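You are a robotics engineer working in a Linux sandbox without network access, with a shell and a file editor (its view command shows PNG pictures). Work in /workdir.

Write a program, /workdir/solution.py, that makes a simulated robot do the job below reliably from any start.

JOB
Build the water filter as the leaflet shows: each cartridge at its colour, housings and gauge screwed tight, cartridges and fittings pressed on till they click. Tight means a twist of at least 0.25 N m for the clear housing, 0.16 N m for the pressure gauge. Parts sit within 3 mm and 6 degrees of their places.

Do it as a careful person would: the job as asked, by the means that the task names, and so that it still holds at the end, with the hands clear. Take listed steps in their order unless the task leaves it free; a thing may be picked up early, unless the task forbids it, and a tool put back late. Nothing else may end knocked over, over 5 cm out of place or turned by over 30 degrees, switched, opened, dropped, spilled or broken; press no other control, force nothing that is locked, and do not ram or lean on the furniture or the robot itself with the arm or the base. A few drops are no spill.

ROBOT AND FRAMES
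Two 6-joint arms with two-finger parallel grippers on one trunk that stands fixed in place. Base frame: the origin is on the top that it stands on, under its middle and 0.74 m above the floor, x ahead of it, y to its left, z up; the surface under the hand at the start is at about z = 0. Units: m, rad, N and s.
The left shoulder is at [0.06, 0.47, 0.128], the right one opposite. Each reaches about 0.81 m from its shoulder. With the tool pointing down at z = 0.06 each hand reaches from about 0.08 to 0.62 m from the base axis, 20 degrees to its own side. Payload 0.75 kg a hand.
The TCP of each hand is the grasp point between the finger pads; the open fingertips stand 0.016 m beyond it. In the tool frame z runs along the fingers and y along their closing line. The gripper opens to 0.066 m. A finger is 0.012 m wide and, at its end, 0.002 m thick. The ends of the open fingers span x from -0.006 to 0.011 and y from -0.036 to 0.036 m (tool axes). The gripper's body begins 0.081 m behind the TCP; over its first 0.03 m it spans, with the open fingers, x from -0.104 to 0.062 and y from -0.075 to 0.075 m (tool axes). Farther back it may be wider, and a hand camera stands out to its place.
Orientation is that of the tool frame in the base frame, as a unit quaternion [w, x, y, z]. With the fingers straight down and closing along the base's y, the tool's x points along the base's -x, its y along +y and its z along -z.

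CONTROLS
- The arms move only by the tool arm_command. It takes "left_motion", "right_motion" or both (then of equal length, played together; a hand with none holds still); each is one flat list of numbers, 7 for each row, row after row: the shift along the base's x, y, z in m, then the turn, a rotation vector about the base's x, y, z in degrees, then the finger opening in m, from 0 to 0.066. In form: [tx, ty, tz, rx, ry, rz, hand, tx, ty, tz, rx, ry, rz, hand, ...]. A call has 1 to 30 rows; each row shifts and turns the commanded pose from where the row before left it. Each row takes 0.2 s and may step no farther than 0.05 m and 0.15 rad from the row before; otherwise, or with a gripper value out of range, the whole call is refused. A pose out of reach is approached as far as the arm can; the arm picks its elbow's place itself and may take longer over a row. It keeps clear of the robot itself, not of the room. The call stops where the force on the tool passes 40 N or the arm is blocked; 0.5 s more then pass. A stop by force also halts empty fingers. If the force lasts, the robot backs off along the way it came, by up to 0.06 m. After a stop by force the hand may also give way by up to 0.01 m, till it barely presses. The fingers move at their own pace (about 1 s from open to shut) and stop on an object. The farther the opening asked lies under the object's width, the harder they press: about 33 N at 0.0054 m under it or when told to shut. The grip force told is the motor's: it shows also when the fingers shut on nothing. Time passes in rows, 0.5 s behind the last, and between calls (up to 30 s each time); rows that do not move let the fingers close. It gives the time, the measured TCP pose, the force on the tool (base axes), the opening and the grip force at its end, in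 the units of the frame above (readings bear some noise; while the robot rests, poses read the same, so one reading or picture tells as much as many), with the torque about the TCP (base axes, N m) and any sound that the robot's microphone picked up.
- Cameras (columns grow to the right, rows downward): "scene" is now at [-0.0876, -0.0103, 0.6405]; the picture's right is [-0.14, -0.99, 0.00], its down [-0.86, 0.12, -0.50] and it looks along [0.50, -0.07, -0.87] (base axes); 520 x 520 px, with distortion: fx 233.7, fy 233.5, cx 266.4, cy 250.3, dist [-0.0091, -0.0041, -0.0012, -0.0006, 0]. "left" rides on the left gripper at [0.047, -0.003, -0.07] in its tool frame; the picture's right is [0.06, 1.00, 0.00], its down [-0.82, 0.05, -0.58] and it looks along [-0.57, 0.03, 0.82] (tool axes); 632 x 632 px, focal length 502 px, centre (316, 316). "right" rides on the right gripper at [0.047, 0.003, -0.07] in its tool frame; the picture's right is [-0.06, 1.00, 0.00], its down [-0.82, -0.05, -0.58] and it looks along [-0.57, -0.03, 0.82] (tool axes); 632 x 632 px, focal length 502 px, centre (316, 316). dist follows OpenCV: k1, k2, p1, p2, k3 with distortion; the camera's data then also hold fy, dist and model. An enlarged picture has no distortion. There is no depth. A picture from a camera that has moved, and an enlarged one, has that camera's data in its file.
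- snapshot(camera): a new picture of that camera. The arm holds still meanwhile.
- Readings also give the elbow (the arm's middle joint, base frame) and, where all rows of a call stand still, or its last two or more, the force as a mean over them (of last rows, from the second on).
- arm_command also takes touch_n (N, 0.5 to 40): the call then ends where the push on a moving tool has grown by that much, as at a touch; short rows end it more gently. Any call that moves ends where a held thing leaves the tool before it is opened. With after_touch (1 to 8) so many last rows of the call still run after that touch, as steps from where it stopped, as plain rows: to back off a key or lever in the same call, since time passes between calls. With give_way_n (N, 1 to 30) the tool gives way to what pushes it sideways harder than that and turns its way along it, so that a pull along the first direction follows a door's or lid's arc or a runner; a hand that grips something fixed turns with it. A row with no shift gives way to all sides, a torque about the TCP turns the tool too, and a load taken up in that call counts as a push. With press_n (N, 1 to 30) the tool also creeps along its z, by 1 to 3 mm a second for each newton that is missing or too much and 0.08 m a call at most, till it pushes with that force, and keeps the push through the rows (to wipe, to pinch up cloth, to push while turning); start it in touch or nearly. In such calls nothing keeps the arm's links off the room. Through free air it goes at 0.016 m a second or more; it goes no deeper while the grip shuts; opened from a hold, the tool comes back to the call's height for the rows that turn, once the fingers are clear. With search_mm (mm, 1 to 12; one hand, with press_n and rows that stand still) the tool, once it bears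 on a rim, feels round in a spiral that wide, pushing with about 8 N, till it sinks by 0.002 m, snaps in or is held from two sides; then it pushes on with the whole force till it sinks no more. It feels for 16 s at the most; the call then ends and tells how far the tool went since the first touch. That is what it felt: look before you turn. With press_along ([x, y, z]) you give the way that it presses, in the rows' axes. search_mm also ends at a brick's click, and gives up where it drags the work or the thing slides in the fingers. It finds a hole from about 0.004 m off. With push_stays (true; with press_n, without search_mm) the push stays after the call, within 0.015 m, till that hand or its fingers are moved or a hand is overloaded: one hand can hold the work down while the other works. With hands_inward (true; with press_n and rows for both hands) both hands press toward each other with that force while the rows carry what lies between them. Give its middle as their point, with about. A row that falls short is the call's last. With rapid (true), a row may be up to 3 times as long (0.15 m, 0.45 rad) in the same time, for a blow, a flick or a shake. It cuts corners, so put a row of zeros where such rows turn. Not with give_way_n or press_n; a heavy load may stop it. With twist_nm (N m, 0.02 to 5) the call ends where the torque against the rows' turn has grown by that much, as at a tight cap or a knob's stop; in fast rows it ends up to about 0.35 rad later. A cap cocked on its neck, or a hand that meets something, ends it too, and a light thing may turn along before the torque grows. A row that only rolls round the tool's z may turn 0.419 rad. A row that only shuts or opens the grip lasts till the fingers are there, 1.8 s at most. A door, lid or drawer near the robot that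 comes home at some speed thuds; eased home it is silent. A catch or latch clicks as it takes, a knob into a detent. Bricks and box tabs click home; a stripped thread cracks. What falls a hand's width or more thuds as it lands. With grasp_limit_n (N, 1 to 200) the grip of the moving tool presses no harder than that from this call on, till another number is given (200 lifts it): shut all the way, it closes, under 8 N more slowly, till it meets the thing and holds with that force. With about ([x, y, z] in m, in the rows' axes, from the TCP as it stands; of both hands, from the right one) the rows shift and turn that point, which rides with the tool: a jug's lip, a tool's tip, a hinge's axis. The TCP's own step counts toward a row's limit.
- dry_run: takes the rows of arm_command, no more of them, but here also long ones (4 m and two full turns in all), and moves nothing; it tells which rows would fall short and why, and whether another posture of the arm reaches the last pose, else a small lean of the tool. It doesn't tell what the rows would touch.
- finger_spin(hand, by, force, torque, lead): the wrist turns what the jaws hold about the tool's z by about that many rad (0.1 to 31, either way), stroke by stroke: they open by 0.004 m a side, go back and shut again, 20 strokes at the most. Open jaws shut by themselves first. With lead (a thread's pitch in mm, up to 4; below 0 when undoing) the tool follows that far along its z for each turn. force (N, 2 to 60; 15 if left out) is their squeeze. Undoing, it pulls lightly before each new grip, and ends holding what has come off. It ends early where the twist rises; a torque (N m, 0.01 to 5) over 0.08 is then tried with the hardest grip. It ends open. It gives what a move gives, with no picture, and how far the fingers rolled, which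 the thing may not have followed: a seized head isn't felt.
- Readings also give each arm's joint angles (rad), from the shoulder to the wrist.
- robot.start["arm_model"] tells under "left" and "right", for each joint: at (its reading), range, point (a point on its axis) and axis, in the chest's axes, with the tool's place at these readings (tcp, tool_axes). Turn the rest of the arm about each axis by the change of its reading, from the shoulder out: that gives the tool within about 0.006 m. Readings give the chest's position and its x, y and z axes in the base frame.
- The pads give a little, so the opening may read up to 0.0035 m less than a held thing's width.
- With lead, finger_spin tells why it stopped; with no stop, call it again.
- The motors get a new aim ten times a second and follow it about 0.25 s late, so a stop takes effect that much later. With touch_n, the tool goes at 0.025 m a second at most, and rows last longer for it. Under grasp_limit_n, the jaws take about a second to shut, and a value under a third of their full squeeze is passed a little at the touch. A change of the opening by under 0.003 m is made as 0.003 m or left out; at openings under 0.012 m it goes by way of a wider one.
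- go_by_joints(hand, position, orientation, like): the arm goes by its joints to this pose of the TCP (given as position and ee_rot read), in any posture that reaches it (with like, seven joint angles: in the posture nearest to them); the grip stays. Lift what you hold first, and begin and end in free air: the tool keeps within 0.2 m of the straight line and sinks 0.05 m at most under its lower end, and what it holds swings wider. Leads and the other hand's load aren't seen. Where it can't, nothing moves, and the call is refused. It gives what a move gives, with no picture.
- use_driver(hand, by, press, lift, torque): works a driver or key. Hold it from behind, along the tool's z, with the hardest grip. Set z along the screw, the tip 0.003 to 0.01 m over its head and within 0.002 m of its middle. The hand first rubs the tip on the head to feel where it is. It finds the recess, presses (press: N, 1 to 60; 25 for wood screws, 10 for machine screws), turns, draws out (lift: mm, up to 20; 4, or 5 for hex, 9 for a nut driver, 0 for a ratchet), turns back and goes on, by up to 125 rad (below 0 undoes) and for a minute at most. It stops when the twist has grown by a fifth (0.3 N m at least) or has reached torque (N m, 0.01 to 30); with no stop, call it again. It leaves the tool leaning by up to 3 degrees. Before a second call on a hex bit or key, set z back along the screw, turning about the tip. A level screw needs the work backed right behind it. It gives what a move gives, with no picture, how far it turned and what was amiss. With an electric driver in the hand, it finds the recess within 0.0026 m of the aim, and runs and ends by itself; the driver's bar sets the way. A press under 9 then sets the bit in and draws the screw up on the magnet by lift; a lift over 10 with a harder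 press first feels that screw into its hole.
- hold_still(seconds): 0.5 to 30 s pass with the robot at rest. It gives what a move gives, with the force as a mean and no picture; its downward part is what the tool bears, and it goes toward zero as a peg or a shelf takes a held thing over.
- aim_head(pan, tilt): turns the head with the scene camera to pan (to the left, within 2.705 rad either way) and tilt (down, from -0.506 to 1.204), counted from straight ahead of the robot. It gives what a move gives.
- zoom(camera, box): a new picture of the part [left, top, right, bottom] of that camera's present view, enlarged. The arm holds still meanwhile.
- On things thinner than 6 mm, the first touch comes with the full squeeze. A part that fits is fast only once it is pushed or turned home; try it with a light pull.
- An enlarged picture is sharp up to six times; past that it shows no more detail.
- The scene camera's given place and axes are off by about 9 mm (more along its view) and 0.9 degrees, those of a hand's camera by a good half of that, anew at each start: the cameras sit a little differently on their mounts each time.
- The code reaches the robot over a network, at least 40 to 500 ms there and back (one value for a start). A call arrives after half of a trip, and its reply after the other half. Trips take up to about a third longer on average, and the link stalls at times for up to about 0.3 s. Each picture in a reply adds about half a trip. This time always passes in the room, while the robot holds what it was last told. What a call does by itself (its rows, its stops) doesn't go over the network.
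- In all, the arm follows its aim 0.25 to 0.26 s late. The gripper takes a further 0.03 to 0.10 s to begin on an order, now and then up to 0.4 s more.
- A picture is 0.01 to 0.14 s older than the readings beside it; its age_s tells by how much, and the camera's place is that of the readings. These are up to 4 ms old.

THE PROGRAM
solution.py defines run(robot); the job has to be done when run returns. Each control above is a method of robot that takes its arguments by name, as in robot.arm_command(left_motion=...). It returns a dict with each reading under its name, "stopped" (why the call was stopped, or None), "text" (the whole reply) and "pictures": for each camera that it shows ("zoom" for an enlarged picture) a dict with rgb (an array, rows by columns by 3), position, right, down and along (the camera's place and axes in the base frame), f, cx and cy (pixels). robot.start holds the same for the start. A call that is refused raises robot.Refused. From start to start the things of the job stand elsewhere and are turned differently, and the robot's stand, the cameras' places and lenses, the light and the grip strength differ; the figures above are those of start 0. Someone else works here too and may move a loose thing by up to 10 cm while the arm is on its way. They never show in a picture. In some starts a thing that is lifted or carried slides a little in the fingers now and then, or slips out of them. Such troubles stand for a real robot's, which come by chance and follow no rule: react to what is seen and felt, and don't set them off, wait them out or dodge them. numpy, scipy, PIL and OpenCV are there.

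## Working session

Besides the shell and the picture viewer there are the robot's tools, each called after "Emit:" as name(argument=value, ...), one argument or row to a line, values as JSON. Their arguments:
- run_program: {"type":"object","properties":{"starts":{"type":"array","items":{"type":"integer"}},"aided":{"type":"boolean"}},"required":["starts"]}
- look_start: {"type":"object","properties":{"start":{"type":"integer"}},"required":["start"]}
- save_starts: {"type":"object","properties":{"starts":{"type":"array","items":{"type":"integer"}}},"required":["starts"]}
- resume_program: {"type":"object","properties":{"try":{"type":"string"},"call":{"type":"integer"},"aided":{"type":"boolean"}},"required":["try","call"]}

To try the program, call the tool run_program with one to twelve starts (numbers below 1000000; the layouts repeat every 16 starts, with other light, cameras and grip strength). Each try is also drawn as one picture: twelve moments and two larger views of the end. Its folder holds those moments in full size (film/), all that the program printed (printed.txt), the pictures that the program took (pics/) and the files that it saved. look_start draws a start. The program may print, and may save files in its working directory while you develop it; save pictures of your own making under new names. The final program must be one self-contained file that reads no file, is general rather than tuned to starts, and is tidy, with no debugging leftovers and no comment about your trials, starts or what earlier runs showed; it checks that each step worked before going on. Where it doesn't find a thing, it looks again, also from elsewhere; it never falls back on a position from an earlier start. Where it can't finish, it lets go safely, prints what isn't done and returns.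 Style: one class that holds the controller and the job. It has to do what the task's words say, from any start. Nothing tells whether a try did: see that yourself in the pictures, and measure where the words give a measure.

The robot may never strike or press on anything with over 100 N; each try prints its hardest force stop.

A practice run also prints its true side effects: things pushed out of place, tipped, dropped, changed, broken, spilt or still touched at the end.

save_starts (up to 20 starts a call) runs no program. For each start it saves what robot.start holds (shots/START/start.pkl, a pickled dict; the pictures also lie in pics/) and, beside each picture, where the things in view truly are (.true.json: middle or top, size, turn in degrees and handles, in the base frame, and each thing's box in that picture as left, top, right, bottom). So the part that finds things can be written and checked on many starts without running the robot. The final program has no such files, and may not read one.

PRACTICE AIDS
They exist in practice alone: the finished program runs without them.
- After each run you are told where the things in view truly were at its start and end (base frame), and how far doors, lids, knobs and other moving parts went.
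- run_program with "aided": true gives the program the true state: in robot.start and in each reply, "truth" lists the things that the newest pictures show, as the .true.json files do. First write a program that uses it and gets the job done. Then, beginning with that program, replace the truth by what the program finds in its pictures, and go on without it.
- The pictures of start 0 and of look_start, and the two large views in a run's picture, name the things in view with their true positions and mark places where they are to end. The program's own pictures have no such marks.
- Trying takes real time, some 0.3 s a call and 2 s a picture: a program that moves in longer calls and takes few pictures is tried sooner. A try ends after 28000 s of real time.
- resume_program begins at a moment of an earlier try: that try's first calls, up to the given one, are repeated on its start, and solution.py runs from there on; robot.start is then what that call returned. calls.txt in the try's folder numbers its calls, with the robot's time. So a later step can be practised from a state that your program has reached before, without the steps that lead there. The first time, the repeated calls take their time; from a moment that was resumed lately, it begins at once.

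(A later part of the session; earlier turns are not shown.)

```bash
cd /workdir; wc src/*.py; cat src/a_geometry.py src/b_models.py
```

```text
  231  1252  9024 src/a_geometry.py
  190  1607 12095 src/b_models.py
  335  2413 17414 src/c_vision.py
  143   742  6897 src/d_arm.py
  352  2407 20668 src/e_seeing.py
  200  1481 12742 src/f_planning.py
  314  1457 14099 src/g_job.py
 1765 11359 92939 total
"""Builds the three-stage water filter with both arms.

The head camera finds the base and the parts, and each arm calibrates itself against the base with its hand
camera. Every part is then looked at closely, gripped, looked at again in the fingers, mounted and checked.
"""
import itertools
import re
from contextlib import suppress
from types import SimpleNamespace

import cv2
import numpy as np
from scipy.ndimage import map_coordinates, maximum_filter
from scipy.optimize import least_squares
from scipy.spatial.transform import Rotation

rad, norm = np.radians, np.linalg.norm
X, Y, Z = np.eye(3)


# ---------------------------------------------------------------- geometry (poses are 4 x 4, or stacks of them)

def turn(vector):
    return Rotation.from_rotvec(np.reshape(vector, (-1, 3))).as_matrix().reshape(np.shape(vector) + (3,))


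def about(axis, angle):
    return turn(np.multiply.outer(angle, axis))


def pose(position=(0, 0, 0), axes=np.eye(3)):
    T = np.zeros(np.broadcast_shapes(np.shape(position)[:-1], axes.shape[:-2]) + (4, 4))
    T[..., :3, :3], T[..., :3, 3], T[..., 3, 3] = axes, position, 1
    return T


def origin(T):
    return T[..., :3, 3]


def inv(T):
    return np.linalg.inv(T)


def place(T, points):
    """Points of a frame in the frame's parent."""
    return points @ np.swapaxes(T[..., :3, :3], -1, -2) + T[..., None, :3, 3]


def shifted(T, shift):
    return pose(origin(T) + shift, T[..., :3, :3])


def spun(T, angle):
    return T @ pose(axes=about(Z, angle))


def nudged(T, steps, frame=None):
    """T shifted and turned by each row of steps, in this frame or else in the parent's axes at T's origin."""
    frame, steps = pose(origin(T)) if frame is None else frame, np.asarray(steps, float)
    return frame @ pose(steps[..., :3], turn(steps[..., 3:])) @ (inv(frame) @ T)


def heading(vector):
    return np.arctan2(vector[..., 1], vector[..., 0])


def lean(T):
    return np.arccos(np.clip(T[..., 2, 2], -1, 1))


def ramp(value, low, high):
    return np.clip((value - low) / (high - low), 0, 1)


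def circle(radius, z=0.0, count=8):
    a = np.arange(count) * 2 * np.pi / count
    return np.c_[radius * np.cos(a), radius * np.sin(a), np.full(count, z)]


def grid(*axes):
    return np.stack(np.meshgrid(*axes, indexing='ij'), -1).reshape(-1, len(axes)).astype(float)


# A shape is an array of cone frustums, one a row: end a, end b, radius at a, radius at b, bore.

def lathe(*sections, at=(0, 0), bore=0):
    """Upright frustums from (z0, z1, r0[, r1]) in mm."""
    return np.array([[*at, s[0], *at, s[1], s[2], s[-1], bore] for s in sections]) / 1000


def pipe(points, radius):
    """Cylinders along a line of points in mm."""
    return np.array([[*a, *b, radius, radius, 0] for a, b in zip(points, points[1:])]) / 1000


def moved(T, shape):
    return np.c_[place(T, shape[:, :3]), place(T, shape[:, 3:6]), shape[:, 6:]]


def skin(frustum, density=1):
    """Points on the side of a frustum."""
    a, b, (ra, rb, _) = frustum.reshape(3, 3)
    out = circle(1, count=density * int(np.clip(600 * ra, 6, 16))) @ np.linalg.svd([b - a])[2][[1, 2, 0]]
    return np.linspace(a + ra * out, b + rb * out, 2 + int(norm(b - a) / 0.025)).reshape(-1, 3)


def gap_to_shape(points, shape):
    """Signed distance from each point to the shape."""
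    length = norm(shape[:, 3:6] - shape[:, :3], axis=1)
    d = points[..., None, :] - shape[:, :3]
    along = np.einsum('...ij,ij->...i', d, shape[:, 3:6] - shape[:, :3]) / length
    off = np.sqrt(np.maximum(np.einsum('...i,...i', d, d) - along ** 2, 0))
    side = off - shape[:, 6] - (shape[:, 7] - shape[:, 6]) * np.clip(along / length, 0, 1)
    side = np.maximum(side, np.where(shape[:, 8] > 0, shape[:, 8] - off, -1))
    end = np.maximum(-along, along - length)
    return (np.hypot(np.maximum(side, 0), np.maximum(end, 0)) + np.minimum(np.maximum(side, end), 0)).min(-1)


def gap_to_box(points, T, half):
    """Signed distance from each point to a box that stands on the frame T."""
    d = abs(place(inv(T), points) - half * Z) - half
    return norm(np.maximum(d, 0), axis=-1) + np.minimum(d.max(-1), 0)


# ---------------------------------------------------------------- the arms

UPPER_ARM, CRANK, FOREARM, WRIST = np.hypot(0.06, 0.3), np.arctan2(0.06, 0.3), 0.3, 0.1997
REACH = 0.599
LIMITS = rad([[-150, -95, 5, -110, 12, -166], [150, 66, 165, 110, 121, 166]])
PLAY = rad([0.11, 0.66, 0.25, 0.1, 0.12, 0.09])
WIDEST, TIP, PAD = 0.066, 0.016, 0.003
FINGERTIPS, CAMERA, CAMERA_AXIS = np.array([[PAD, 0, TIP], [0.047, 0, -0.07], [-0.57, 0, 0.82]])


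def elbow_of(arm, q):
    R = arm.stand[:3, :3] @ about(Z, arm.side * q[..., 0]) @ about(Y, q[..., 1] + CRANK)
    return origin(arm.stand) + UPPER_ARM * R[..., 2]


def forward(arm, q):
    forearm = arm.stand[:3, :3] @ about(Z, arm.side * q[..., 0]) @ about(Y, q[..., 1] + q[..., 2])
    R = forearm @ about(Z, arm.side * q[..., 3]) @ about(Y, q[..., 4]) @ about(Z, arm.side * q[..., 5])
    return pose(elbow_of(arm, q) + FOREARM * forearm[..., 2] + WRIST * R[..., 2], R)


def wrist_of(T):
    return origin(T) - WRIST * T[..., :3, 2]


def inverse(arm, T):
    T = inv(arm.stand) @ T
    w = wrist_of(T)
    bend = np.arccos(np.clip(((w * w).sum(-1) - UPPER_ARM ** 2 - FOREARM ** 2) / (2 * UPPER_ARM * FOREARM), -1, 0.9995))
    rise = (np.arctan2(norm(w[..., :2], axis=-1), w[..., 2])
            - np.arctan2(FOREARM * np.sin(bend), UPPER_ARM + FOREARM * np.cos(bend)))
    M = np.swapaxes(about(Z, heading(w)) @ about(Y, rise + bend), -1, -2) @ T[..., :3, :3]
    return np.stack([arm.side * heading(w), rise - CRANK, bend + CRANK, arm.side * heading(M[..., 2]),
                     lean(M), arm.side * np.arctan2(M[..., 2, 1], -M[..., 2, 0])], -1)


def stretch(arm, T):
    return norm(wrist_of(T) - origin(arm.stand), axis=-1)


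def reaches(arm, T):
    q = inverse(arm, T)
    return (stretch(arm, T) <= REACH) & ((q >= LIMITS[0]) & (q <= LIMITS[1])).all(-1)


def drawn_in(arm, T):
    """The tool pose leaned as far as the wrist's range demands, and moved level toward the shoulder into reach."""
    T = pose(origin(T), forward(arm, np.minimum(inverse(arm, T), [4, 4, 4, 4, LIMITS[1, 4] - 0.01, 4]))[:3, :3])
    w = wrist_of(T) - origin(arm.stand)
    room = np.sqrt(max((REACH - 0.001) ** 2 - w[2] ** 2, 0.01))
    return shifted(T, w * [1, 1, 0] * min(room / norm(w[:2]) - 1, 0))


def joint_path(arm, q, goals, step):
    """Joint angles from q on, along straight lines of the TCP through the goals."""
    path = np.array([q])
    for goal in goals:
        q, end = path[-1], inverse(arm, goal)
        start = origin(forward(arm, q))
        count = int(np.ceil(max(norm(origin(goal) - start) / step, abs(end - q).max() / min(6 * step, 0.13), 1e-3)))
        axes = forward(arm, np.linspace(q, end, count + 1))[:, :3, :3]
        path = np.vstack([path, inverse(arm, pose(np.linspace(start, origin(goal), count + 1), axes))[1:]])
    return path


def rows_through(aims, step):
    """Rows of shifts and turns through these poses, no longer than about step, that slow down at the end."""
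    legs = np.c_[np.diff(origin(aims), axis=0), Rotation.from_matrix(aims[1:, :3, :3] @ inv(aims[:-1, :3, :3])).as_rotvec()]
    counts = np.maximum(norm(legs[:, :3], axis=1) / (1.2 * step), norm(legs[:, 3:], axis=1) / min(7 * step, 0.148))
    counts = np.ceil(counts + 1e-9).astype(int)
    rows = np.repeat(legs * [1, 1, 1, *np.degrees([1, 1, 1])] / counts[:, None], counts, 0)
    while norm(rows[-1, :3]) > 0.1 * step + 0.0005:
        rows = np.vstack([rows[:-1], np.outer([0.6, 0.4], rows[-1])])
    return rows


def tool_pose(position, yaw, tilt=0.0):
    """Fingers down, closing across yaw, their tips leaning toward yaw by tilt."""
    return pose(position, about(Z, yaw) @ about(Y, np.pi - tilt))


def backed(T, distance):
    return shifted(T, -np.asarray(distance)[..., None] * T[..., :3, 2])


def bearing(arm, position):
    return heading(position - origin(arm.stand))


def finger_points(opening, side, spacing=15):
    """Points on one finger, in the tool frame."""
    back = np.linspace(-16, 75, 1 + int(91 / spacing))
    width = np.interp(back, [-16, 0, 20, 45, 55], [7, 12, 18, 26, 20])
    faces = zip(np.interp(back, [0, 55], [0, 6]), np.interp(back, [-16, 0, 20, 40, 55], [3, 9, 19, 27, 30]))
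    return np.array([[x * w + 2.5 * (b < 10), side * (500 * opening + y), -b] for b, w, face in zip(back, width, faces)
                     for x in np.linspace(-1, 1, int(45 / spacing)) for y in face]) / 1000


PALM = np.vstack([grid([-22, 0, 22], np.linspace(-76, 76, 9), [-75]), grid([-22, 22], [-76, -38, 38, 76], [-100]),
                  grid([-35, 35], [-20, 0, 20], [-75]), grid([40, 62], [-12, 12], [-70, -95]),
                  grid([-110, -85, -60], [-30, 0, 30], [-95, -140]),
                  circle(35, -130), circle(35, -170), circle(35, -210)]) / 1000


def hand_points(opening, spacing=15):
    return np.vstack([finger_points(opening, 1, spacing), finger_points(opening, -1, spacing), PALM])


# ---------------------------------------------------------------- the parts (mm; z up from each one's foot)

YAWS = rad(np.arange(0, 360, 15))
RIGHTING_TILTS = rad([0, 15, -15, 30, -30, 38, -38, 45, -45, 52])
TILTS = rad([0, 8, -8, 16, -16, 24, -24, 32, -32, 45, -45])


def model(shape, marks, rims=None, lines=np.zeros((0, 6)), fallen=()):
    """Marks are (colour, weight, points), and fallen has those that count once the thing has toppled;
    rims tell which ends of each frustum show as an edge."""
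    marks, fallen = ([(tint, weight, np.array(points) / 1000) for tint, weight, points in some] for some in (marks, fallen))
    return SimpleNamespace(shape=shape, lines=lines, rims=rims or [(1, 1)] * len(shape), marks=marks, fallen=fallen,
                           skin=np.vstack([lines[:, :3], *map(skin, shape)]))


def part_model(shape, marks, rims, width, grips, steepest, waist, rests, wall=0, bored=False, **looks):
    """A part and its grasps, by grip and yaw. A grip is (height of the pads, height of the fingertips' lowest corner);
    width is what the fingers close on, at the wall's radius if they pinch one; steepest is their tilt in mounting.
    Once it has fallen it rests at one of the (lean, roll) and is taken by its waist; a bored part's ends differ by a hole alone."""
    part = model(shape, marks, rims, **looks)
    part.waist, part.bored = waist / 1000, bored
    rests = pose(axes=np.array([about(Y, tilt) @ about(Z, roll) for tilt, roll in rad([(0, 0), *rests])]))
    points = place(rests, part.skin)
    part.rests = shifted(rests, -np.c_[(points.min(1) + points.max(1))[:, :2] / 2, points[..., 2].min(1)])
    part.round, part.height = not shape[:, [0, 1, 3, 4]].any(), part.skin[:, 2].max()
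    part.width, part.opening, part.steepest = width / 1000, min((width + (14 if wall else 24)) / 1000, WIDEST), rad(steepest)
    ranks, pads, tips, walls, part.tilts = np.array(
        [(rank, *grip, side, tilt) for rank, grip in enumerate(np.array(grips) / 1000)
         for side in sorted({wall / 1000, -wall / 1000}) for tilt in TILTS]).T
    depth = (pads - tips - 0.007 * abs(np.sin(part.tilts))) / np.cos(part.tilts)
    pinch = np.c_[0 * pads, walls, pads]
    held = backed(tool_pose(pinch, 0, part.tilts), TIP - np.clip(depth, 0.001, 0.02)) @ pose(-PAD * X)
    part.grasps = spun(np.eye(4), YAWS) @ held[:, None]
    top = -(place(inv(held), part.skin)[..., 2]).min(1)
    part.standoffs = np.maximum(top + TIP + 0.022, 0.05)
    shut, wide = hand_points(part.width, 9), hand_points(part.opening, 9)
    probes = np.vstack([shut[shut[:, 2] < -0.004], *[wide - back * Z for back in (0.0, 0.015, 0.03, 0.045)]])
    probes = place(part.grasps[:, :1] if part.round else part.grasps, probes)
    gaps = np.array([gap_to_shape(probes, frustum[None]).min(-1) for frustum in shape])
    brushing = ramp(gaps[shape[:, 3] > 0].min(0, initial=1), 0.005, 0)
    eye = origin(part.grasps @ pose(CAMERA))
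    beside = eye * [1, 1, 0] * (shape[:, 6].max() + 0.004) / norm(eye[..., :2], axis=-1, keepdims=True)
    blind = ramp(gap_to_shape(np.linspace(beside, eye, 40), shape).min(0), 0.003, 0)
    tilts = np.degrees(part.tilts)[:, None]
    costs = (tilts / 16) ** 2 + 0.1 * (tilts < 0) + 0.5 * ranks[:, None] + 3 * brushing + 5 * blind
    part.costs = np.where(gaps.min(0) > 0.0005, costs, np.inf)
    return part


def grip_of(part, index, yaw):
    return SimpleNamespace(T=part.grasps[index, yaw], width=part.width, opening=part.opening, standoff=part.standoffs[index])


def fallen_grips(part, T):
    """Grips from above of a fallen part by its waist, across or along its axis, with the fingertips clear of the floor."""
    waist, points = place(T, part.waist * Z)[0], place(T, part.skin)
    body = points[abs(part.skin[:, 2] - part.waist) < 0.026] - waist
    for yaw, tilt in grid(YAWS if T[2, 2] < -0.9 else heading(T[:3, 2]) + YAWS[::6], RIGHTING_TILTS):
        tool = tool_pose(waist, yaw, tilt)
        low, high = np.quantile(body @ tool[:3, 1], [0, 1])
        width, opening = high - low, min(high - low + 0.016, WIDEST)
        tool = tool @ pose([-PAD, (low + high) / 2, 0.009 - TIP])
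        tool = inv(T) @ shifted(tool, max(points[:, 2].min() + 0.003 - place(tool, hand_points(width)[:-len(PALM)])[:, 2].min(), 0) * Z)
        probes = np.vstack([hand_points(width + 0.004, 9), *[hand_points(opening, 9) - back * Z for back in (0.015, 0.03, 0.045)]])
        if width < WIDEST - 0.008 and gap_to_shape(place(tool, probes), part.shape).min() > 0:
            standoff = max(TIP + 0.022 - place(inv(tool), part.skin)[:, 2].min(), 0.05)
            yield SimpleNamespace(T=tool, width=width, opening=opening, standoff=standoff, tilt=tilt)


def axis_points(*heights):
    return [(0, 0, z) for z in heights]


def edge_line(corners, spacing):
    """Points and directions along a line of corners; such an edge shows to an eye on the left of its direction."""
    corners = np.array(corners) / 1000
    return np.array([[*a + (b - a) * t, *(b - a) / norm(b - a)] for a, b in zip(corners, corners[1:])
                     for t in np.linspace(0, 1, int(1000 * norm(b - a) / spacing))[1:-1]])


def border(x, y, z):
    return [(x, y, z), (-x, y, z), (-x, -y, z), (x, -y, z), (x, y, z)]


def cartridge(tint):
    return part_model(lathe((0, 86.2, 18), (86.2, 88, 18, 16.4)),
                      [(tint, 1, axis_points(10, 25, 40, 55)), (tint, 1, circle(11, 88)), (tint, -1, circle(25, 88))],
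                      [(1, 0), (1, 1)], width=36, grips=[(52, 40), (72, 60)], steepest=17,
                      waist=52, rests=[(90, 0), (65, 0)], bored=True, fallen=[(tint, 1, axis_points(8, 26, 44, 62, 80))])


NECK = [(x, 0, z) for x, z in [(0, 34.4), (0, 110), (2.5, 120), (7.5, 127.5), (15.5, 133), (25, 136), (36, 136.8),
                               (47, 135), (56.5, 128.5), (62, 118.5), (63, 108), (63, 98)]]
PARTS = {
    'housing': part_model(
        lathe((0, 18.5, 27.5), (18.5, 110.5, 26.4), (110.5, 124.5, 27), (124.5, 128, 27, 24.2)),
        [('grey', 1, circle(18, 128)), ('white', 0.5, circle(18, 128)), ('white', -0.7, circle(45, 128))],
        [(1, 1), (0, 0), (1, 0), (0, 1)], width=54, grips=[(116, 104), (92, 80)], steepest=25,
        waist=92, rests=[(90, 0)], fallen=[('grey', 1, axis_points(30, 60, 90, 120)), ('white', 1, axis_points(114, 124))]),
    'green cartridge': cartridge('green'),
    'black cartridge': cartridge('black'),
    'ring': part_model(
        lathe((0, 6, 28.45), bore=22.05), [('red', 1, circle(25.5, 4, 16)), ('red', -1, circle(10, 4))],
        [(1, 1)], width=6.2, grips=[(3, 0.8)], steepest=33, waist=3, rests=[], wall=25.3),
    'knob': part_model(
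        lathe((0, 13, 11.5), (13, 24.5, 16.9), (24.5, 27, 16.9, 15)),
        [('blue', 1, circle(11, 27)), ('blue', -1, circle(26, 22))],
        [(1, 0), (1, 0), (0, 0)], width=33, grips=[(19, 10)], steepest=25,
        waist=19, rests=[(66, 0), (90, 0), (180, 0)], bored=True, fallen=[('blue', 1, [*circle(9, 2), *circle(14, 20)])],
        lines=np.c_[circle(0.0163, 0.0248, 36), np.cross(Z, circle(1, count=36))]),
    'wheel': part_model(
        lathe((0, 11.7, 15), (11.7, 13, 15, 13.9)), [('yellow', 1, circle(7, 13)), ('yellow', -1, circle(23, 10))],
        [(1, 0), (1, 1)], width=30, grips=[(8, 3)], steepest=17,
        waist=6.5, rests=[(90, 0), (180, 0)], bored=True, fallen=[('yellow', 1, circle(10, 6.5))]),
    'gauge': part_model(
        lathe((0, 14, 10.5), (14, 32, 20), (32, 34, 20, 17.3)), [('white', 1, circle(10, 34)), ('white', -1, circle(23, 34))],
        [(1, 0), (1, 0), (1, 1)], width=40, grips=[(24, 14)], steepest=9,
        waist=23, rests=[(56, 0), (90, 0), (180, 0)], fallen=[('odd', 1, circle(15, 22)), ('yellow', 0.5, circle(7, 2))]),
    'white cartridge': cartridge('white'),
    'elbow': part_model(
        np.vstack([lathe((0, 15, 12.5), (15, 31.7, 10.6), (31.7, 35.8, 10.6, 6.5)),
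                   pipe([(5, 0, 25), (23.8, 0, 25)], 8.6), pipe([(23.8, 0, 25), (27.8, 0, 25)], 6.8)]),
        [('grey', 1, circle(6, 34)), ('grey', 0.5, axis_points(8, 20)), ('grey', -1, circle(38, 20))],
        [(1, 1), (0, 0), (1, 1), (0, 1), (0, 1)], width=25, grips=[(11, 4)], steepest=17,
        waist=25, rests=[(97, 80), (97, -80)], fallen=[('grey', 1, [*circle(8, 8), *circle(6, 25)]), ('blue', 0.5, [(26, 0, 25)])]),
    'spout': part_model(
        np.vstack([lathe((0, 28.7, 16), (28.7, 34.4, 16, 11)), pipe(NECK, 4)]),
        [('grey', 1, circle(13.5, 31.5)), ('grey', 1, NECK[4:9]), ('grey', -0.5, circle(26, 30))],
        [(0, 0), (1, 1)] + [(0, 0)] * 11, width=8, grips=[(88, 72)], steepest=9,
        waist=17, rests=[(97, 85), (97, -85)], fallen=[('odd', 1, [*axis_points(8, 20, 60, 85), *NECK])]),
}

PLATE = np.array([0.07, 0.19, 0.0165])
SOCKETS = [(20, 82), (20, 0), (20, -82)]
STUDS = {'gauge': (-38, 152, 4.1, 44.8), 'elbow': (35, 158, 4.7, 45.5), 'wheel': (-46, 0, 3, 39.3),
         'knob': (-38, -152, 3.9, 45.5), 'spout': (35, -158, 5.8, 45.7)}
BASE = model(
    np.vstack([lathe((33, 52, 21.7), (52, 53, 21.7, 20.9), (53, 68.2, 5), at=at) for at in SOCKETS]
              + [lathe((33, top, radius), at=(x, y)) for x, y, radius, top in STUDS.values()]),
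    [('white', 1, [(x, y + d, 53) for x, y in SOCKETS for d in (-13, 13)]),
     ('grey', 2, grid([-55, 0, 55], [-175, -120, -41, 41, 120, 175], [33])),
     ('grey', -1, [*grid([-100, 110], [-150, -50, 50, 150], [0]), *grid([-30, 30], [-225, 225], [0])])],
    rims=[(1, 0), (1, 0), (0, 1)] * 3 + [(0, 1)] * 5,
    lines=np.vstack([edge_line(border(69.1, 189.1, 30.5), 8), edge_line(border(69.4, 189.5, 1.9)[::-1], 8)]))

# The open fingers in the tool frame, by the edges that they show to the hand's camera.
FINGER = np.array([(13.63, 47.39, -12), (8.56, 33.1, 16.26), (-1.64, 32.93, 15.84), (-15.01, 36.68, -20)])
FINGERS = model(np.zeros((0, 9)), [('black', 1, grid([0, 5], [-35, 35], [0, 10])), ('black', -1, grid([0, 5], [-29, 29], [8, 14]))],
                lines=np.vstack([edge_line(FINGER[::way] * [1, side, 1], 1.8) for side in (-1, 1) for way in (-1, 1)]))

# The leaflet, from the right end of its lower edge, leans back against the window sill.
LEAFLET_WIDTH, LEAFLET_SLOPE, SILL = 0.42, 0.72, 0.17
LEAFLET = model(np.zeros((0, 9)), [('grey', 2, grid([4, 12], np.arange(15, 380, 20), [4])),
                                   ('wood', 2, grid([-5, -12], np.arange(15, 380, 20), [0])),
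                                   ('grey', 1, grid(np.arange(20, 160, 20), [6, 14], [0])),
                                   ('wood', 1, grid(np.arange(20, 160, 20), [-6, -14], [0]))])


def seat(kind, at, home, entry, yaw=0):
    """A place on the base: the height of the part's foot when it is home, and when it first meets its guide."""
    return SimpleNamespace(kind=kind, T=spun(pose(np.array([*at[:2], home]) / 1000), rad(yaw)), entry=(entry - home) / 1000)


def new_part(kind, T, seat=None):
    return SimpleNamespace(kind=kind, model=PARTS[kind], T=T, seat=seat, pushes=0, fast=False, done=False)


STEPS = ([seat(kind, STUDS[kind], 33, STUDS[kind][3]) for kind in ('gauge', 'knob', 'wheel')]
         + [seat('elbow', STUDS['elbow'], 33, STUDS['elbow'][3], yaw=90)]
         + [seat('ring', at, 33, 53) for at in SOCKETS]
         + [seat(colour + ' cartridge', at, 53, 68.2) for colour, at in zip(('white', 'black', 'green'), SOCKETS)]
         + [seat('housing', at, 39, 141) for at in SOCKETS]
         + [seat('spout', STUDS['spout'], 33, STUDS['spout'][3], yaw=-90)])
# The twist to reach, with room for the wrist's friction, and the heights of the fingertips for turning.
THREADS = {'gauge': SimpleNamespace(twist=0.36, tips=[0.014]),
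           'housing': SimpleNamespace(twist=0.5, tips=[0.104, 0.09, 0.078, 0.066])}

MAST = np.vstack([lathe((0, 75, 52)), pipe([(0, 0, 60), (-30, 0, 260), (-80, 0, 600)], 42)])
TURRET = lathe((-128, -108, 110), (-108, 90, 70))
SPOTS = grid(np.arange(-0.03, 0.7, 0.005), np.arange(-0.56, 0.56, 0.005), [0]).reshape(146, -1, 3)
BENCH = 0.52
REST_HEIGHT, CHAMFER = 0.012, 0.001
HOVER = 0.016
SLACK = 0.01
RELAY_COST = 3
PATIENCE = 14
PUSH = 25
STROKE = rad(162)
```

```bash
cd /workdir; cat src/c_vision.py
```

```text
# ---------------------------------------------------------------- pictures

def blur(image, sigma):
    return cv2.GaussianBlur(image, (0, 0), sigma)


def wood_colour(rgb):
    sample = rgb[::4, ::4].reshape(-1, 3) + 6.0
    r, g, b = sample.T
    wood = sample[(r > 1.05 * g) & (r < 1.8 * g) & (g > 1.2 * b) & (g < 2.8 * b) & (g > 30)]
    return np.median(wood, 0) if len(wood) > 300 else np.array([135, 100, 60])


def tints(rgb, wood):
    """How much each pixel looks like each colour, with the wooden top as the colour reference."""
    r, g, b = np.moveaxis((blur(rgb, 1) + 6) / wood * [1.35, 1, 0.6], 2, 0).astype('f4')
    green, blue = ramp(g / np.maximum(r, b), 1.1, 1.28), ramp(b / np.maximum(r, g), 1.08, 1.25)
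    grey = ramp(b / r, 0.52, 0.66) * ramp(r / g, 1.33, 1.22) * (1 - green) * (1 - blue)
    wooden = ramp(b / r, 0.66, 0.52) * ramp(r / g, 1.1, 1.2) * ramp(r / g, 2.2, 1.7)
    black = np.maximum(grey * ramp(g, 1.1, 0.75), ramp(g, 0.5, 0.3))
    yellow = ramp(g * g / b, 2.3, 3.4) * ramp(g / b, 1.8, 2.1) * ramp(r / g, 1.6, 1.4)
    return dict(red=ramp(r / g, 1.7, 2.2), green=green, blue=blue * ramp(b, 0.3, 0.55), grey=grey, white=grey * ramp(g, 0.9, 1.5),
                wood=wooden, black=black, yellow=yellow, odd=np.max([1 - wooden, black, yellow], 0))


def fill_flutes(rgb, blue):
    """Paints over the knob's flutes, which leaves it the outline of a plain cylinder."""
    mask = cv2.morphologyEx((blue > 0.95).astype('u1'), cv2.MORPH_OPEN, np.ones((5, 5), 'u1'))
    for contour in cv2.findContours(mask, cv2.RETR_EXTERNAL, cv2.CHAIN_APPROX_SIMPLE)[0]:
        cv2.fillConvexPoly(rgb, cv2.convexHull(contour), cv2.mean(rgb, mask))


def develop(view):
    """A copy of a view with the pictures of colours and edges, which take up much memory."""
    rgb = view.rgb.astype('f4')
    colours = tints(rgb, view.wood)
    fill_flutes(rgb, colours['blue'])
    shade = np.log(blur(rgb, 0.7) + 25)
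    gx, gy = cv2.Sobel(shade, -1, 1, 0) / 8, cv2.Sobel(shade, -1, 0, 1) / 8
    return SimpleNamespace(**vars(view), plain=view, shade=shade, tints=colours, grains={},
                           tensor=np.stack([gx * gx - gy * gy, 2 * gx * gy, gx * gx + gy * gy], -1).sum(2))


def make_view(picture, wood=None):
    u, _, v = np.linalg.svd(np.c_[picture['right'], picture['down'], picture['along']])
    rgb = picture['rgb']
    return SimpleNamespace(T=pose(picture['position'], u @ v), f=picture['f'], centre=np.array([picture['cx'], picture['cy']]),
                           rgb=rgb, wood=wood_colour(rgb) if wood is None else wood, open=np.ones(rgb.shape[:2], 'u1'))


def project(view, points, camera=None):
    p = place(inv(view.T if camera is None else camera), points)
    return p[..., :2] / np.maximum(p[..., 2:], 1e-3) * view.f + view.centre


def pick(view, image, pixels):
    """The image's values at these pixels, and which of them the view shows."""
    height, width = view.open.shape
    u, v = np.rint(pixels[..., 0]).astype(int), np.rint(pixels[..., 1]).astype(int)
    inside = (u > 1) & (u < width - 2) & (v > 1) & (v < height - 2)
    u, v = u.clip(0, width - 1), v.clip(0, height - 1)
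    return image[v, u], inside & (view.open[v, u] > 0)


def in_sight(points, eye, shape):
    way = (eye - points) / norm(eye - points, axis=1)[:, None]
    probes = points[:, None] + np.geomspace(0.001, 0.16, 22)[:, None] * way[:, None]
    ends, radii = shape[:, :6].reshape(-1, 2, 3), shape[:, 6:8].max(1)[:, None]
    near = ((ends.max(1) + radii > probes.min((0, 1))) & (ends.min(1) - radii < probes.max((0, 1)))).all(1)
    return gap_to_shape(probes, shape[near]).min(1) > -0.0002 if near.any() else np.ones(len(points), bool)


def outline(model, eye, others=None):
    """Points and directions of the edges that a model shows to an eye, all in the model's frame."""
    lines = model.lines[(np.cross(Z, model.lines[:, 3:]) * (eye - model.lines[:, :3])).sum(1) > 0]
    points, ways = [lines[:, :3]], [lines[:, 3:]]
    for (*ends, ra, rb, bore), rims in zip(model.shape, model.rims):
        a, b = np.reshape(ends, (2, 3))
        length = norm(b - a)
        axis = (b - a) / length
        front = eye - a - (eye - a) @ axis * axis
        distance = norm(front)
        front, beside = front / distance, np.cross(axis, front / distance)
        if bore:
            out = circle(1, count=64)
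            section = np.array([(r + i * CHAMFER * side, z + (1 - i) * CHAMFER * up) for i in (0, 1)
                                for r, side in ((ra, -1), (bore, 1)) for z, up in ((0, 1), (length, -1))])
            corners = a + section[:, :1, None] * out + section[:, 1:, None] * Z
            aside = ((corners - eye) * np.cross(np.cross(Z, out), corners.mean(0) - eye)).sum(-1)
            points += [corners[k, np.arange(len(out))] for k in (aside.argmin(0), aside.argmax(0))]
            ways += [np.cross(Z, out)] * 2
            continue
        for centre, radius in itertools.compress([(a, ra), (b, rb)], rims):
            out = circle(1, count=int(np.clip(radius * 2200, 12, 48))) @ [front, beside, axis]
            points.append(centre + radius * out)
            ways.append(np.cross(axis, out))
        graze = (ra + (rb - ra) * ((eye - a) @ axis) / length) / distance
        if abs(graze) < 0.95:
            count = int(np.ceil(min(length / 0.004, 14)))
            for side in (-1, 1):
                out = graze * front + side * np.sqrt(1 - graze ** 2) * beside
                run = b - a + (rb - ra) * out
                points.append(a + ra * out + np.outer((np.arange(count) + 0.5) / count, run))
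                ways.append(np.tile(run / norm(run), (count, 1)))
    points, ways = np.vstack(points), np.vstack(ways)
    solids = model.shape[model.shape[:, 8] == 0]
    seen = in_sight(points, eye, solids if others is None else np.vstack([solids, others]))
    return points[seen], ways[seen]


def edges_of(view, model, T, others=None):
    back = inv(T)
    return outline(model, place(back, view.T[:3, 3])[0], None if others is None else moved(back, others))


def shown(view, model, T, others=None):
    """How many of a model's edge points lie in plain view."""
    return pick(view, view.open, project(view, place(T, edges_of(view, model, T, others)[0])))[1].sum()


def across(view, points, ways):
    """Where edge points show in the picture, and the edges' normals there."""
    pixels = project(view, points)
    way = project(view, points + 1e-4 * ways) - pixels
    return pixels, way[..., ::-1] * [1, -1] / np.maximum(norm(way, axis=-1, keepdims=True), 1e-9)


def edge_score(view, edges, poses, sigma):
    """For each pose, from -1 to 1: how well the picture's edges run along the model's."""
    sigma = 2 ** (round(2 * np.log2(sigma)) / 2)
    if sigma not in view.grains:
        tensor = blur(view.tensor, sigma)
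        view.grains[sigma] = tensor[..., :2] / (tensor[..., 2:] + 0.002 / sigma)
    points, ways = edges
    pixels, n = across(view, place(poses, points), ways @ np.swapaxes(poses[..., :3, :3], -1, -2))
    found, seen = pick(view, view.grains[sigma], pixels)
    agree = found[..., 0] * (n[..., 0] ** 2 - n[..., 1] ** 2) + found[..., 1] * 2 * n[..., 0] * n[..., 1]
    return (agree * seen).sum(-1) / np.maximum(seen.sum(-1), np.clip(len(points) / 4, 12, 35))


def edge_scores(view, edges, poses, sigma):
    return np.concatenate([edge_score(view, edges, some, sigma) for some in np.array_split(poses, 1 + len(poses) // 200)])


def colour_score(view, model, poses):
    """For each pose, up to 1: how well the picture's colours match the model's."""
    total = weights = 0
    for tint, weight, points in model.fallen if model.fallen and lean(poses).mean() > 0.8 else model.marks:
        found, seen = pick(view, view.tints[tint], project(view, place(poses, points)))
        total = total + weight * (found * seen).mean(-1)
        weights = weights + max(weight, 0) * np.maximum(seen.mean(-1), 0.4)
    return total / weights if model.marks else 1


def score(view, model, poses, sigma=1, others=None):
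    """For each of several poses that lie close together, up to 1: how well the picture shows the model there."""
    edges = edges_of(view, model, poses[len(poses) // 2], others)
    return edge_scores(view, edges, poses, sigma) + 0.5 * colour_score(view, model, poses) - 0.5


def pixel_size(view, T):
    return norm(origin(T) - origin(view.T)) / view.f


def search(view, model, T, spans, frame=None, others=None):
    """The pose within spans of T (three shifts, three turns) that matches the view best, and its score."""
    spans, pixel = np.array(spans, float), pixel_size(view, T)
    pivot = origin(T if frame is None else frame)
    lever = np.r_[1, 1, 1, [norm(place(T, model.skin) - pivot, axis=1).max()] * 3]
    step = 1.5 * pixel
    while np.prod(2 * np.ceil(spans * lever / step) + 1) > 3000:
        step *= 1.2
    while True:
        counts = np.ceil(spans * lever / step).astype(int)
        shares = grid(*[np.arange(-n, n + 1) / max(n, 1) for n in counts])
        poses = nudged(T, shares * spans, frame)
        scores = score(view, model, poses, max(0.5 * step / pixel, 1), others)
        T = poses[(scores - 0.02 * norm(shares, axis=1)).argmax()]
        if step < 1.6 * pixel:
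            return T, scores.max()
        spans, step = np.minimum(spans, 1.2 * step / lever), max(step / 2.5, 1.5 * pixel)


def match(view, model, T, width, others=None):
    """The model's edge points that have a picture edge within width pixels, with its place and normal."""
    points, ways = edges_of(view, model, T, others)
    pixels, n = across(view, place(T, points), ways @ T[:3, :3].T)
    offsets = np.arange(-width - 1, width + 1.1, 0.5)
    probes = pixels[:, None] + offsets[:, None] * n[:, None]
    values = np.stack([map_coordinates(view.shade[..., c], probes.T[::-1], order=1, mode='nearest').T
                       for c in range(3)], -1)
    slope = norm(values[:, 2:] - values[:, :-2], axis=-1)
    peak = (slope[:, 1:-1] >= slope[:, :-2]) & (slope[:, 1:-1] > slope[:, 2:])
    k = (peak * slope[:, 1:-1] * np.exp(-(offsets[2:-2] / (width + 0.5)) ** 2)).argmax(1)
    rows = np.arange(len(k))
    low, top, high = (slope[rows, k + i] for i in range(3))
    offset = offsets[k + 2] + 0.25 * (low - high) / np.minimum(low - 2 * top + high, -1e-6)
    good = peak[rows, k] & (top > 0.03) & pick(view, view.open, probes)[1].all(1)
    return points[good], (pixels + offset[:, None] * n)[good], n[good]


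def misfit(view, matches, T, camera=None):
    points, pixels, normals = matches
    return ((project(view, place(T, points), camera) - pixels) * normals).sum(1)


def refine(view, model, T, spreads, frame=None, others=None, widths=(4, 3, 2)):
    """T moved onto the picture's edges; spreads tell how far it may be off in each of the six ways."""
    spreads, x = np.array(spreads, float), np.zeros(6)
    for width in widths:
        points, pixels, normals = match(view, model, nudged(T, x * spreads, frame), width, others)
        for _ in range(4):
            poses = nudged(T, (x + 0.01 * np.eye(7, 6)) * spreads, frame)
            errors = ((project(view, place(poses, points)) - pixels) * normals).sum(-1)
            slopes = (errors[:6] - errors[6]) / 0.01
            weighted = slopes / (1 + (3 * errors[6] / width) ** 2) / (1 + len(points) / 30) * (3 / width) ** 2
            x -= np.linalg.solve(weighted @ slopes.T + np.eye(6), weighted @ errors[6] + x)
    return nudged(T, x * spreads, frame)


def fit(view, model, T, ranges, spreads, frame=None, others=None):
    """The best match, and its score, within ever wider ranges of T; a good match ends the search."""
    best = None, -np.inf
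    for spans in ranges:
        found, _ = search(view, model, T, spans, frame, others)
        found = refine(view, model, found, spreads, frame, others, widths=(8, 5, 3, 2))
        quality = score(view, model, found[None], max(0.0002 / pixel_size(view, T), 1), others)[0]
        if quality > best[1] + 0.04:
            best = found, quality
        if quality > 0.65:
            break
    return best


def cover(mask, pixels):
    cv2.fillConvexPoly(mask, cv2.convexHull(np.rint(pixels).clip(-5000, 5000).astype('i4')), 1)


def explain(view, bodies, tints=()):
    """Takes these colours, or else all, of known convex bodies out of the view, so that they pass for nothing else."""
    mask = np.zeros_like(view.open)
    for points in bodies:
        if place(inv(view.T), points)[:, 2].min() > 0.03:
            cover(mask, project(view, points))
    for tint in tints or list(view.tints):
        view.tints[tint] = view.tints[tint] * (1 - cv2.dilate(mask, np.ones((5, 5), 'u1')))


def read_end(view, part, T):
    """Looks at the end of a bored part that faces the camera. Gives T, turned end for end if a hole shows
    where none belongs or the reverse, and how uneven that end looks."""
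    eye = place(inv(T), origin(view.T))[0]
    rings = np.array([circle(radius, part.height * (eye[2] > 0), 24) for radius in (0.0015, 0.0075)])
    colours, seen = pick(view, blur(view.rgb, 1), project(view, place(T, rings)))
    if not (part.bored and seen.all()) or abs(eye[2] - part.height / 2) < part.height / 2 + 0.35 * norm(eye):
        return T, 0
    middle, face = np.log(colours.sum(-1) + 15.0)
    right = (np.median(face) - np.median(middle) > 0.3) == (eye[2] < 0)
    return T if right else T @ pose(part.height * Z, about(Y, np.pi)), face.std()


def silhouette(view, shape):
    mask = np.zeros_like(view.open)
    for frustum in shape:
        cover(mask, project(view, skin(frustum, 3)))
    return mask


def stands_out(view, part, T):
    """Up to 1: how much more the part's colour shows within its silhouette than close round it."""
    mask = silhouette(view, moved(T, part.shape))
    band = cv2.distanceTransform(1 - mask, cv2.DIST_L2, 3) < 0.003 / pixel_size(view, T)
    tint = view.tints[(part.fallen or part.marks)[0][0]]
    return cv2.mean(tint, mask * view.open)[0] - cv2.mean(tint, band * (1 - mask) * view.open)[0]


def freedom(part, T):
    """How far off the first match of a resting part may be, in each of the six ways."""
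    askew = abs(T[2, 2]) < 0.95
    return [0.003, 0.003, 0.002, 0.05 * askew, 0.05 * askew, 0.05 * (askew or not part.round)]


def settle_in(view, part, rest, reach, others):
    """The best match, and its score, of a part that rests like this, but turned any way and shifted by up to reach."""
    spreads, middle = freedom(part, rest), pose(place(rest, part.skin).mean(0))
    shifts = grid(*[np.linspace(-reach, reach, 13)] * 2, [0])
    yaws = np.arange(0, 2 * np.pi, 0.009 / np.ptp(part.skin, axis=0).max()) if spreads[5] else [0]
    tries = [shifted(nudged(rest, [0, 0, 0, 0, 0, yaw], middle), shifts) for yaw in yaws]
    scores = [score(view, part, poses, max(reach / 12 / pixel_size(view, rest), 1)) for poses in tries]
    return fit(view, part, np.concatenate(tries)[np.argmax(scores)], [[0.003, 0.003, 0, 0, 0, 3 * spreads[5]]], spreads, others=others)


def resting(view, part, rests, others):
    """The best match, and its score, of a part that lies near one of these resting poses."""
    found = []
    for rest in rests:
        T, quality = settle_in(view, part, rest, 0.024, others)
        T, uneven = read_end(view, part, T)
        found.append((quality + stands_out(view, part, T) - 2 * max(uneven - 0.05, 0) * (abs(T[2, 2]) > 0.95), T, quality))
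    return max(found, key=lambda item: item[0])[1:]


def spot(view, part, spots, peaks, others):
    """Upright poses, with their scores, where the view shows a part; spots is a map of places, NaN where none can be."""
    free = ~np.isnan(spots[..., 0])
    colour = colour_score(view, part, pose(spots[free]))
    free[free] = colour > 0.1
    if not free.any():
        return []
    poses = spun(pose(spots[free]), heading(origin(view.T) - spots[free]))
    core = np.flatnonzero(~part.shape[:, [0, 1, 3, 4]].any(1))
    edges = outline(model(part.shape[core], [], [part.rims[i] for i in core]), np.array([0.4, 0, 0.6]))
    rough = np.full(free.shape, -1.0)
    rough[free] = 0.5 * colour[colour > 0.1] + edge_scores(view, edges, poses, 0.002 / pixel_size(view, poses[len(poses) // 2]))
    tops = np.flatnonzero((rough == maximum_filter(rough, 7))[free])
    found = []
    for T in poses[tops[np.argsort(-rough[free][tops])[:peaks]]]:
        if not part.round:
            tries = nudged(T, grid(*[np.linspace(-0.008, 0.008, 9)] * 2, *[[0]] * 4))
            tries = [spun(tries, yaw) for yaw in np.arange(0, 6.28, 0.21)]
            T = np.concatenate(tries)[np.argmax([score(view, part, t, max(0.0012 / pixel_size(view, T), 1)) for t in tries])]
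        spans = [0.006, 0.006, 0, 0, 0, 0] if part.round else [0.003, 0.003, 0, 0, 0, 0.15]
        found.append(search(view, part, T, spans, others=others))
    return found


def oddities(view, spots, backdrop):
    """The places on a map of spots, likeliest first, that show something other than wood and other than a backdrop does."""
    odd = view.tints['odd'] * (ramp(abs(view.shade - develop(backdrop).shade).max(-1), 0.08, 0.2) if backdrop else view.open)
    values, seen = pick(view, blur(odd, 0.007 * view.f / view.T[2, 3]), project(view, spots + 0.014 * Z))
    values = values * seen
    peaks = (values == maximum_filter(values, 11)) & (values > 0.2)
    return sorted(zip(values[peaks], spots[peaks]), key=lambda item: -item[0])
```

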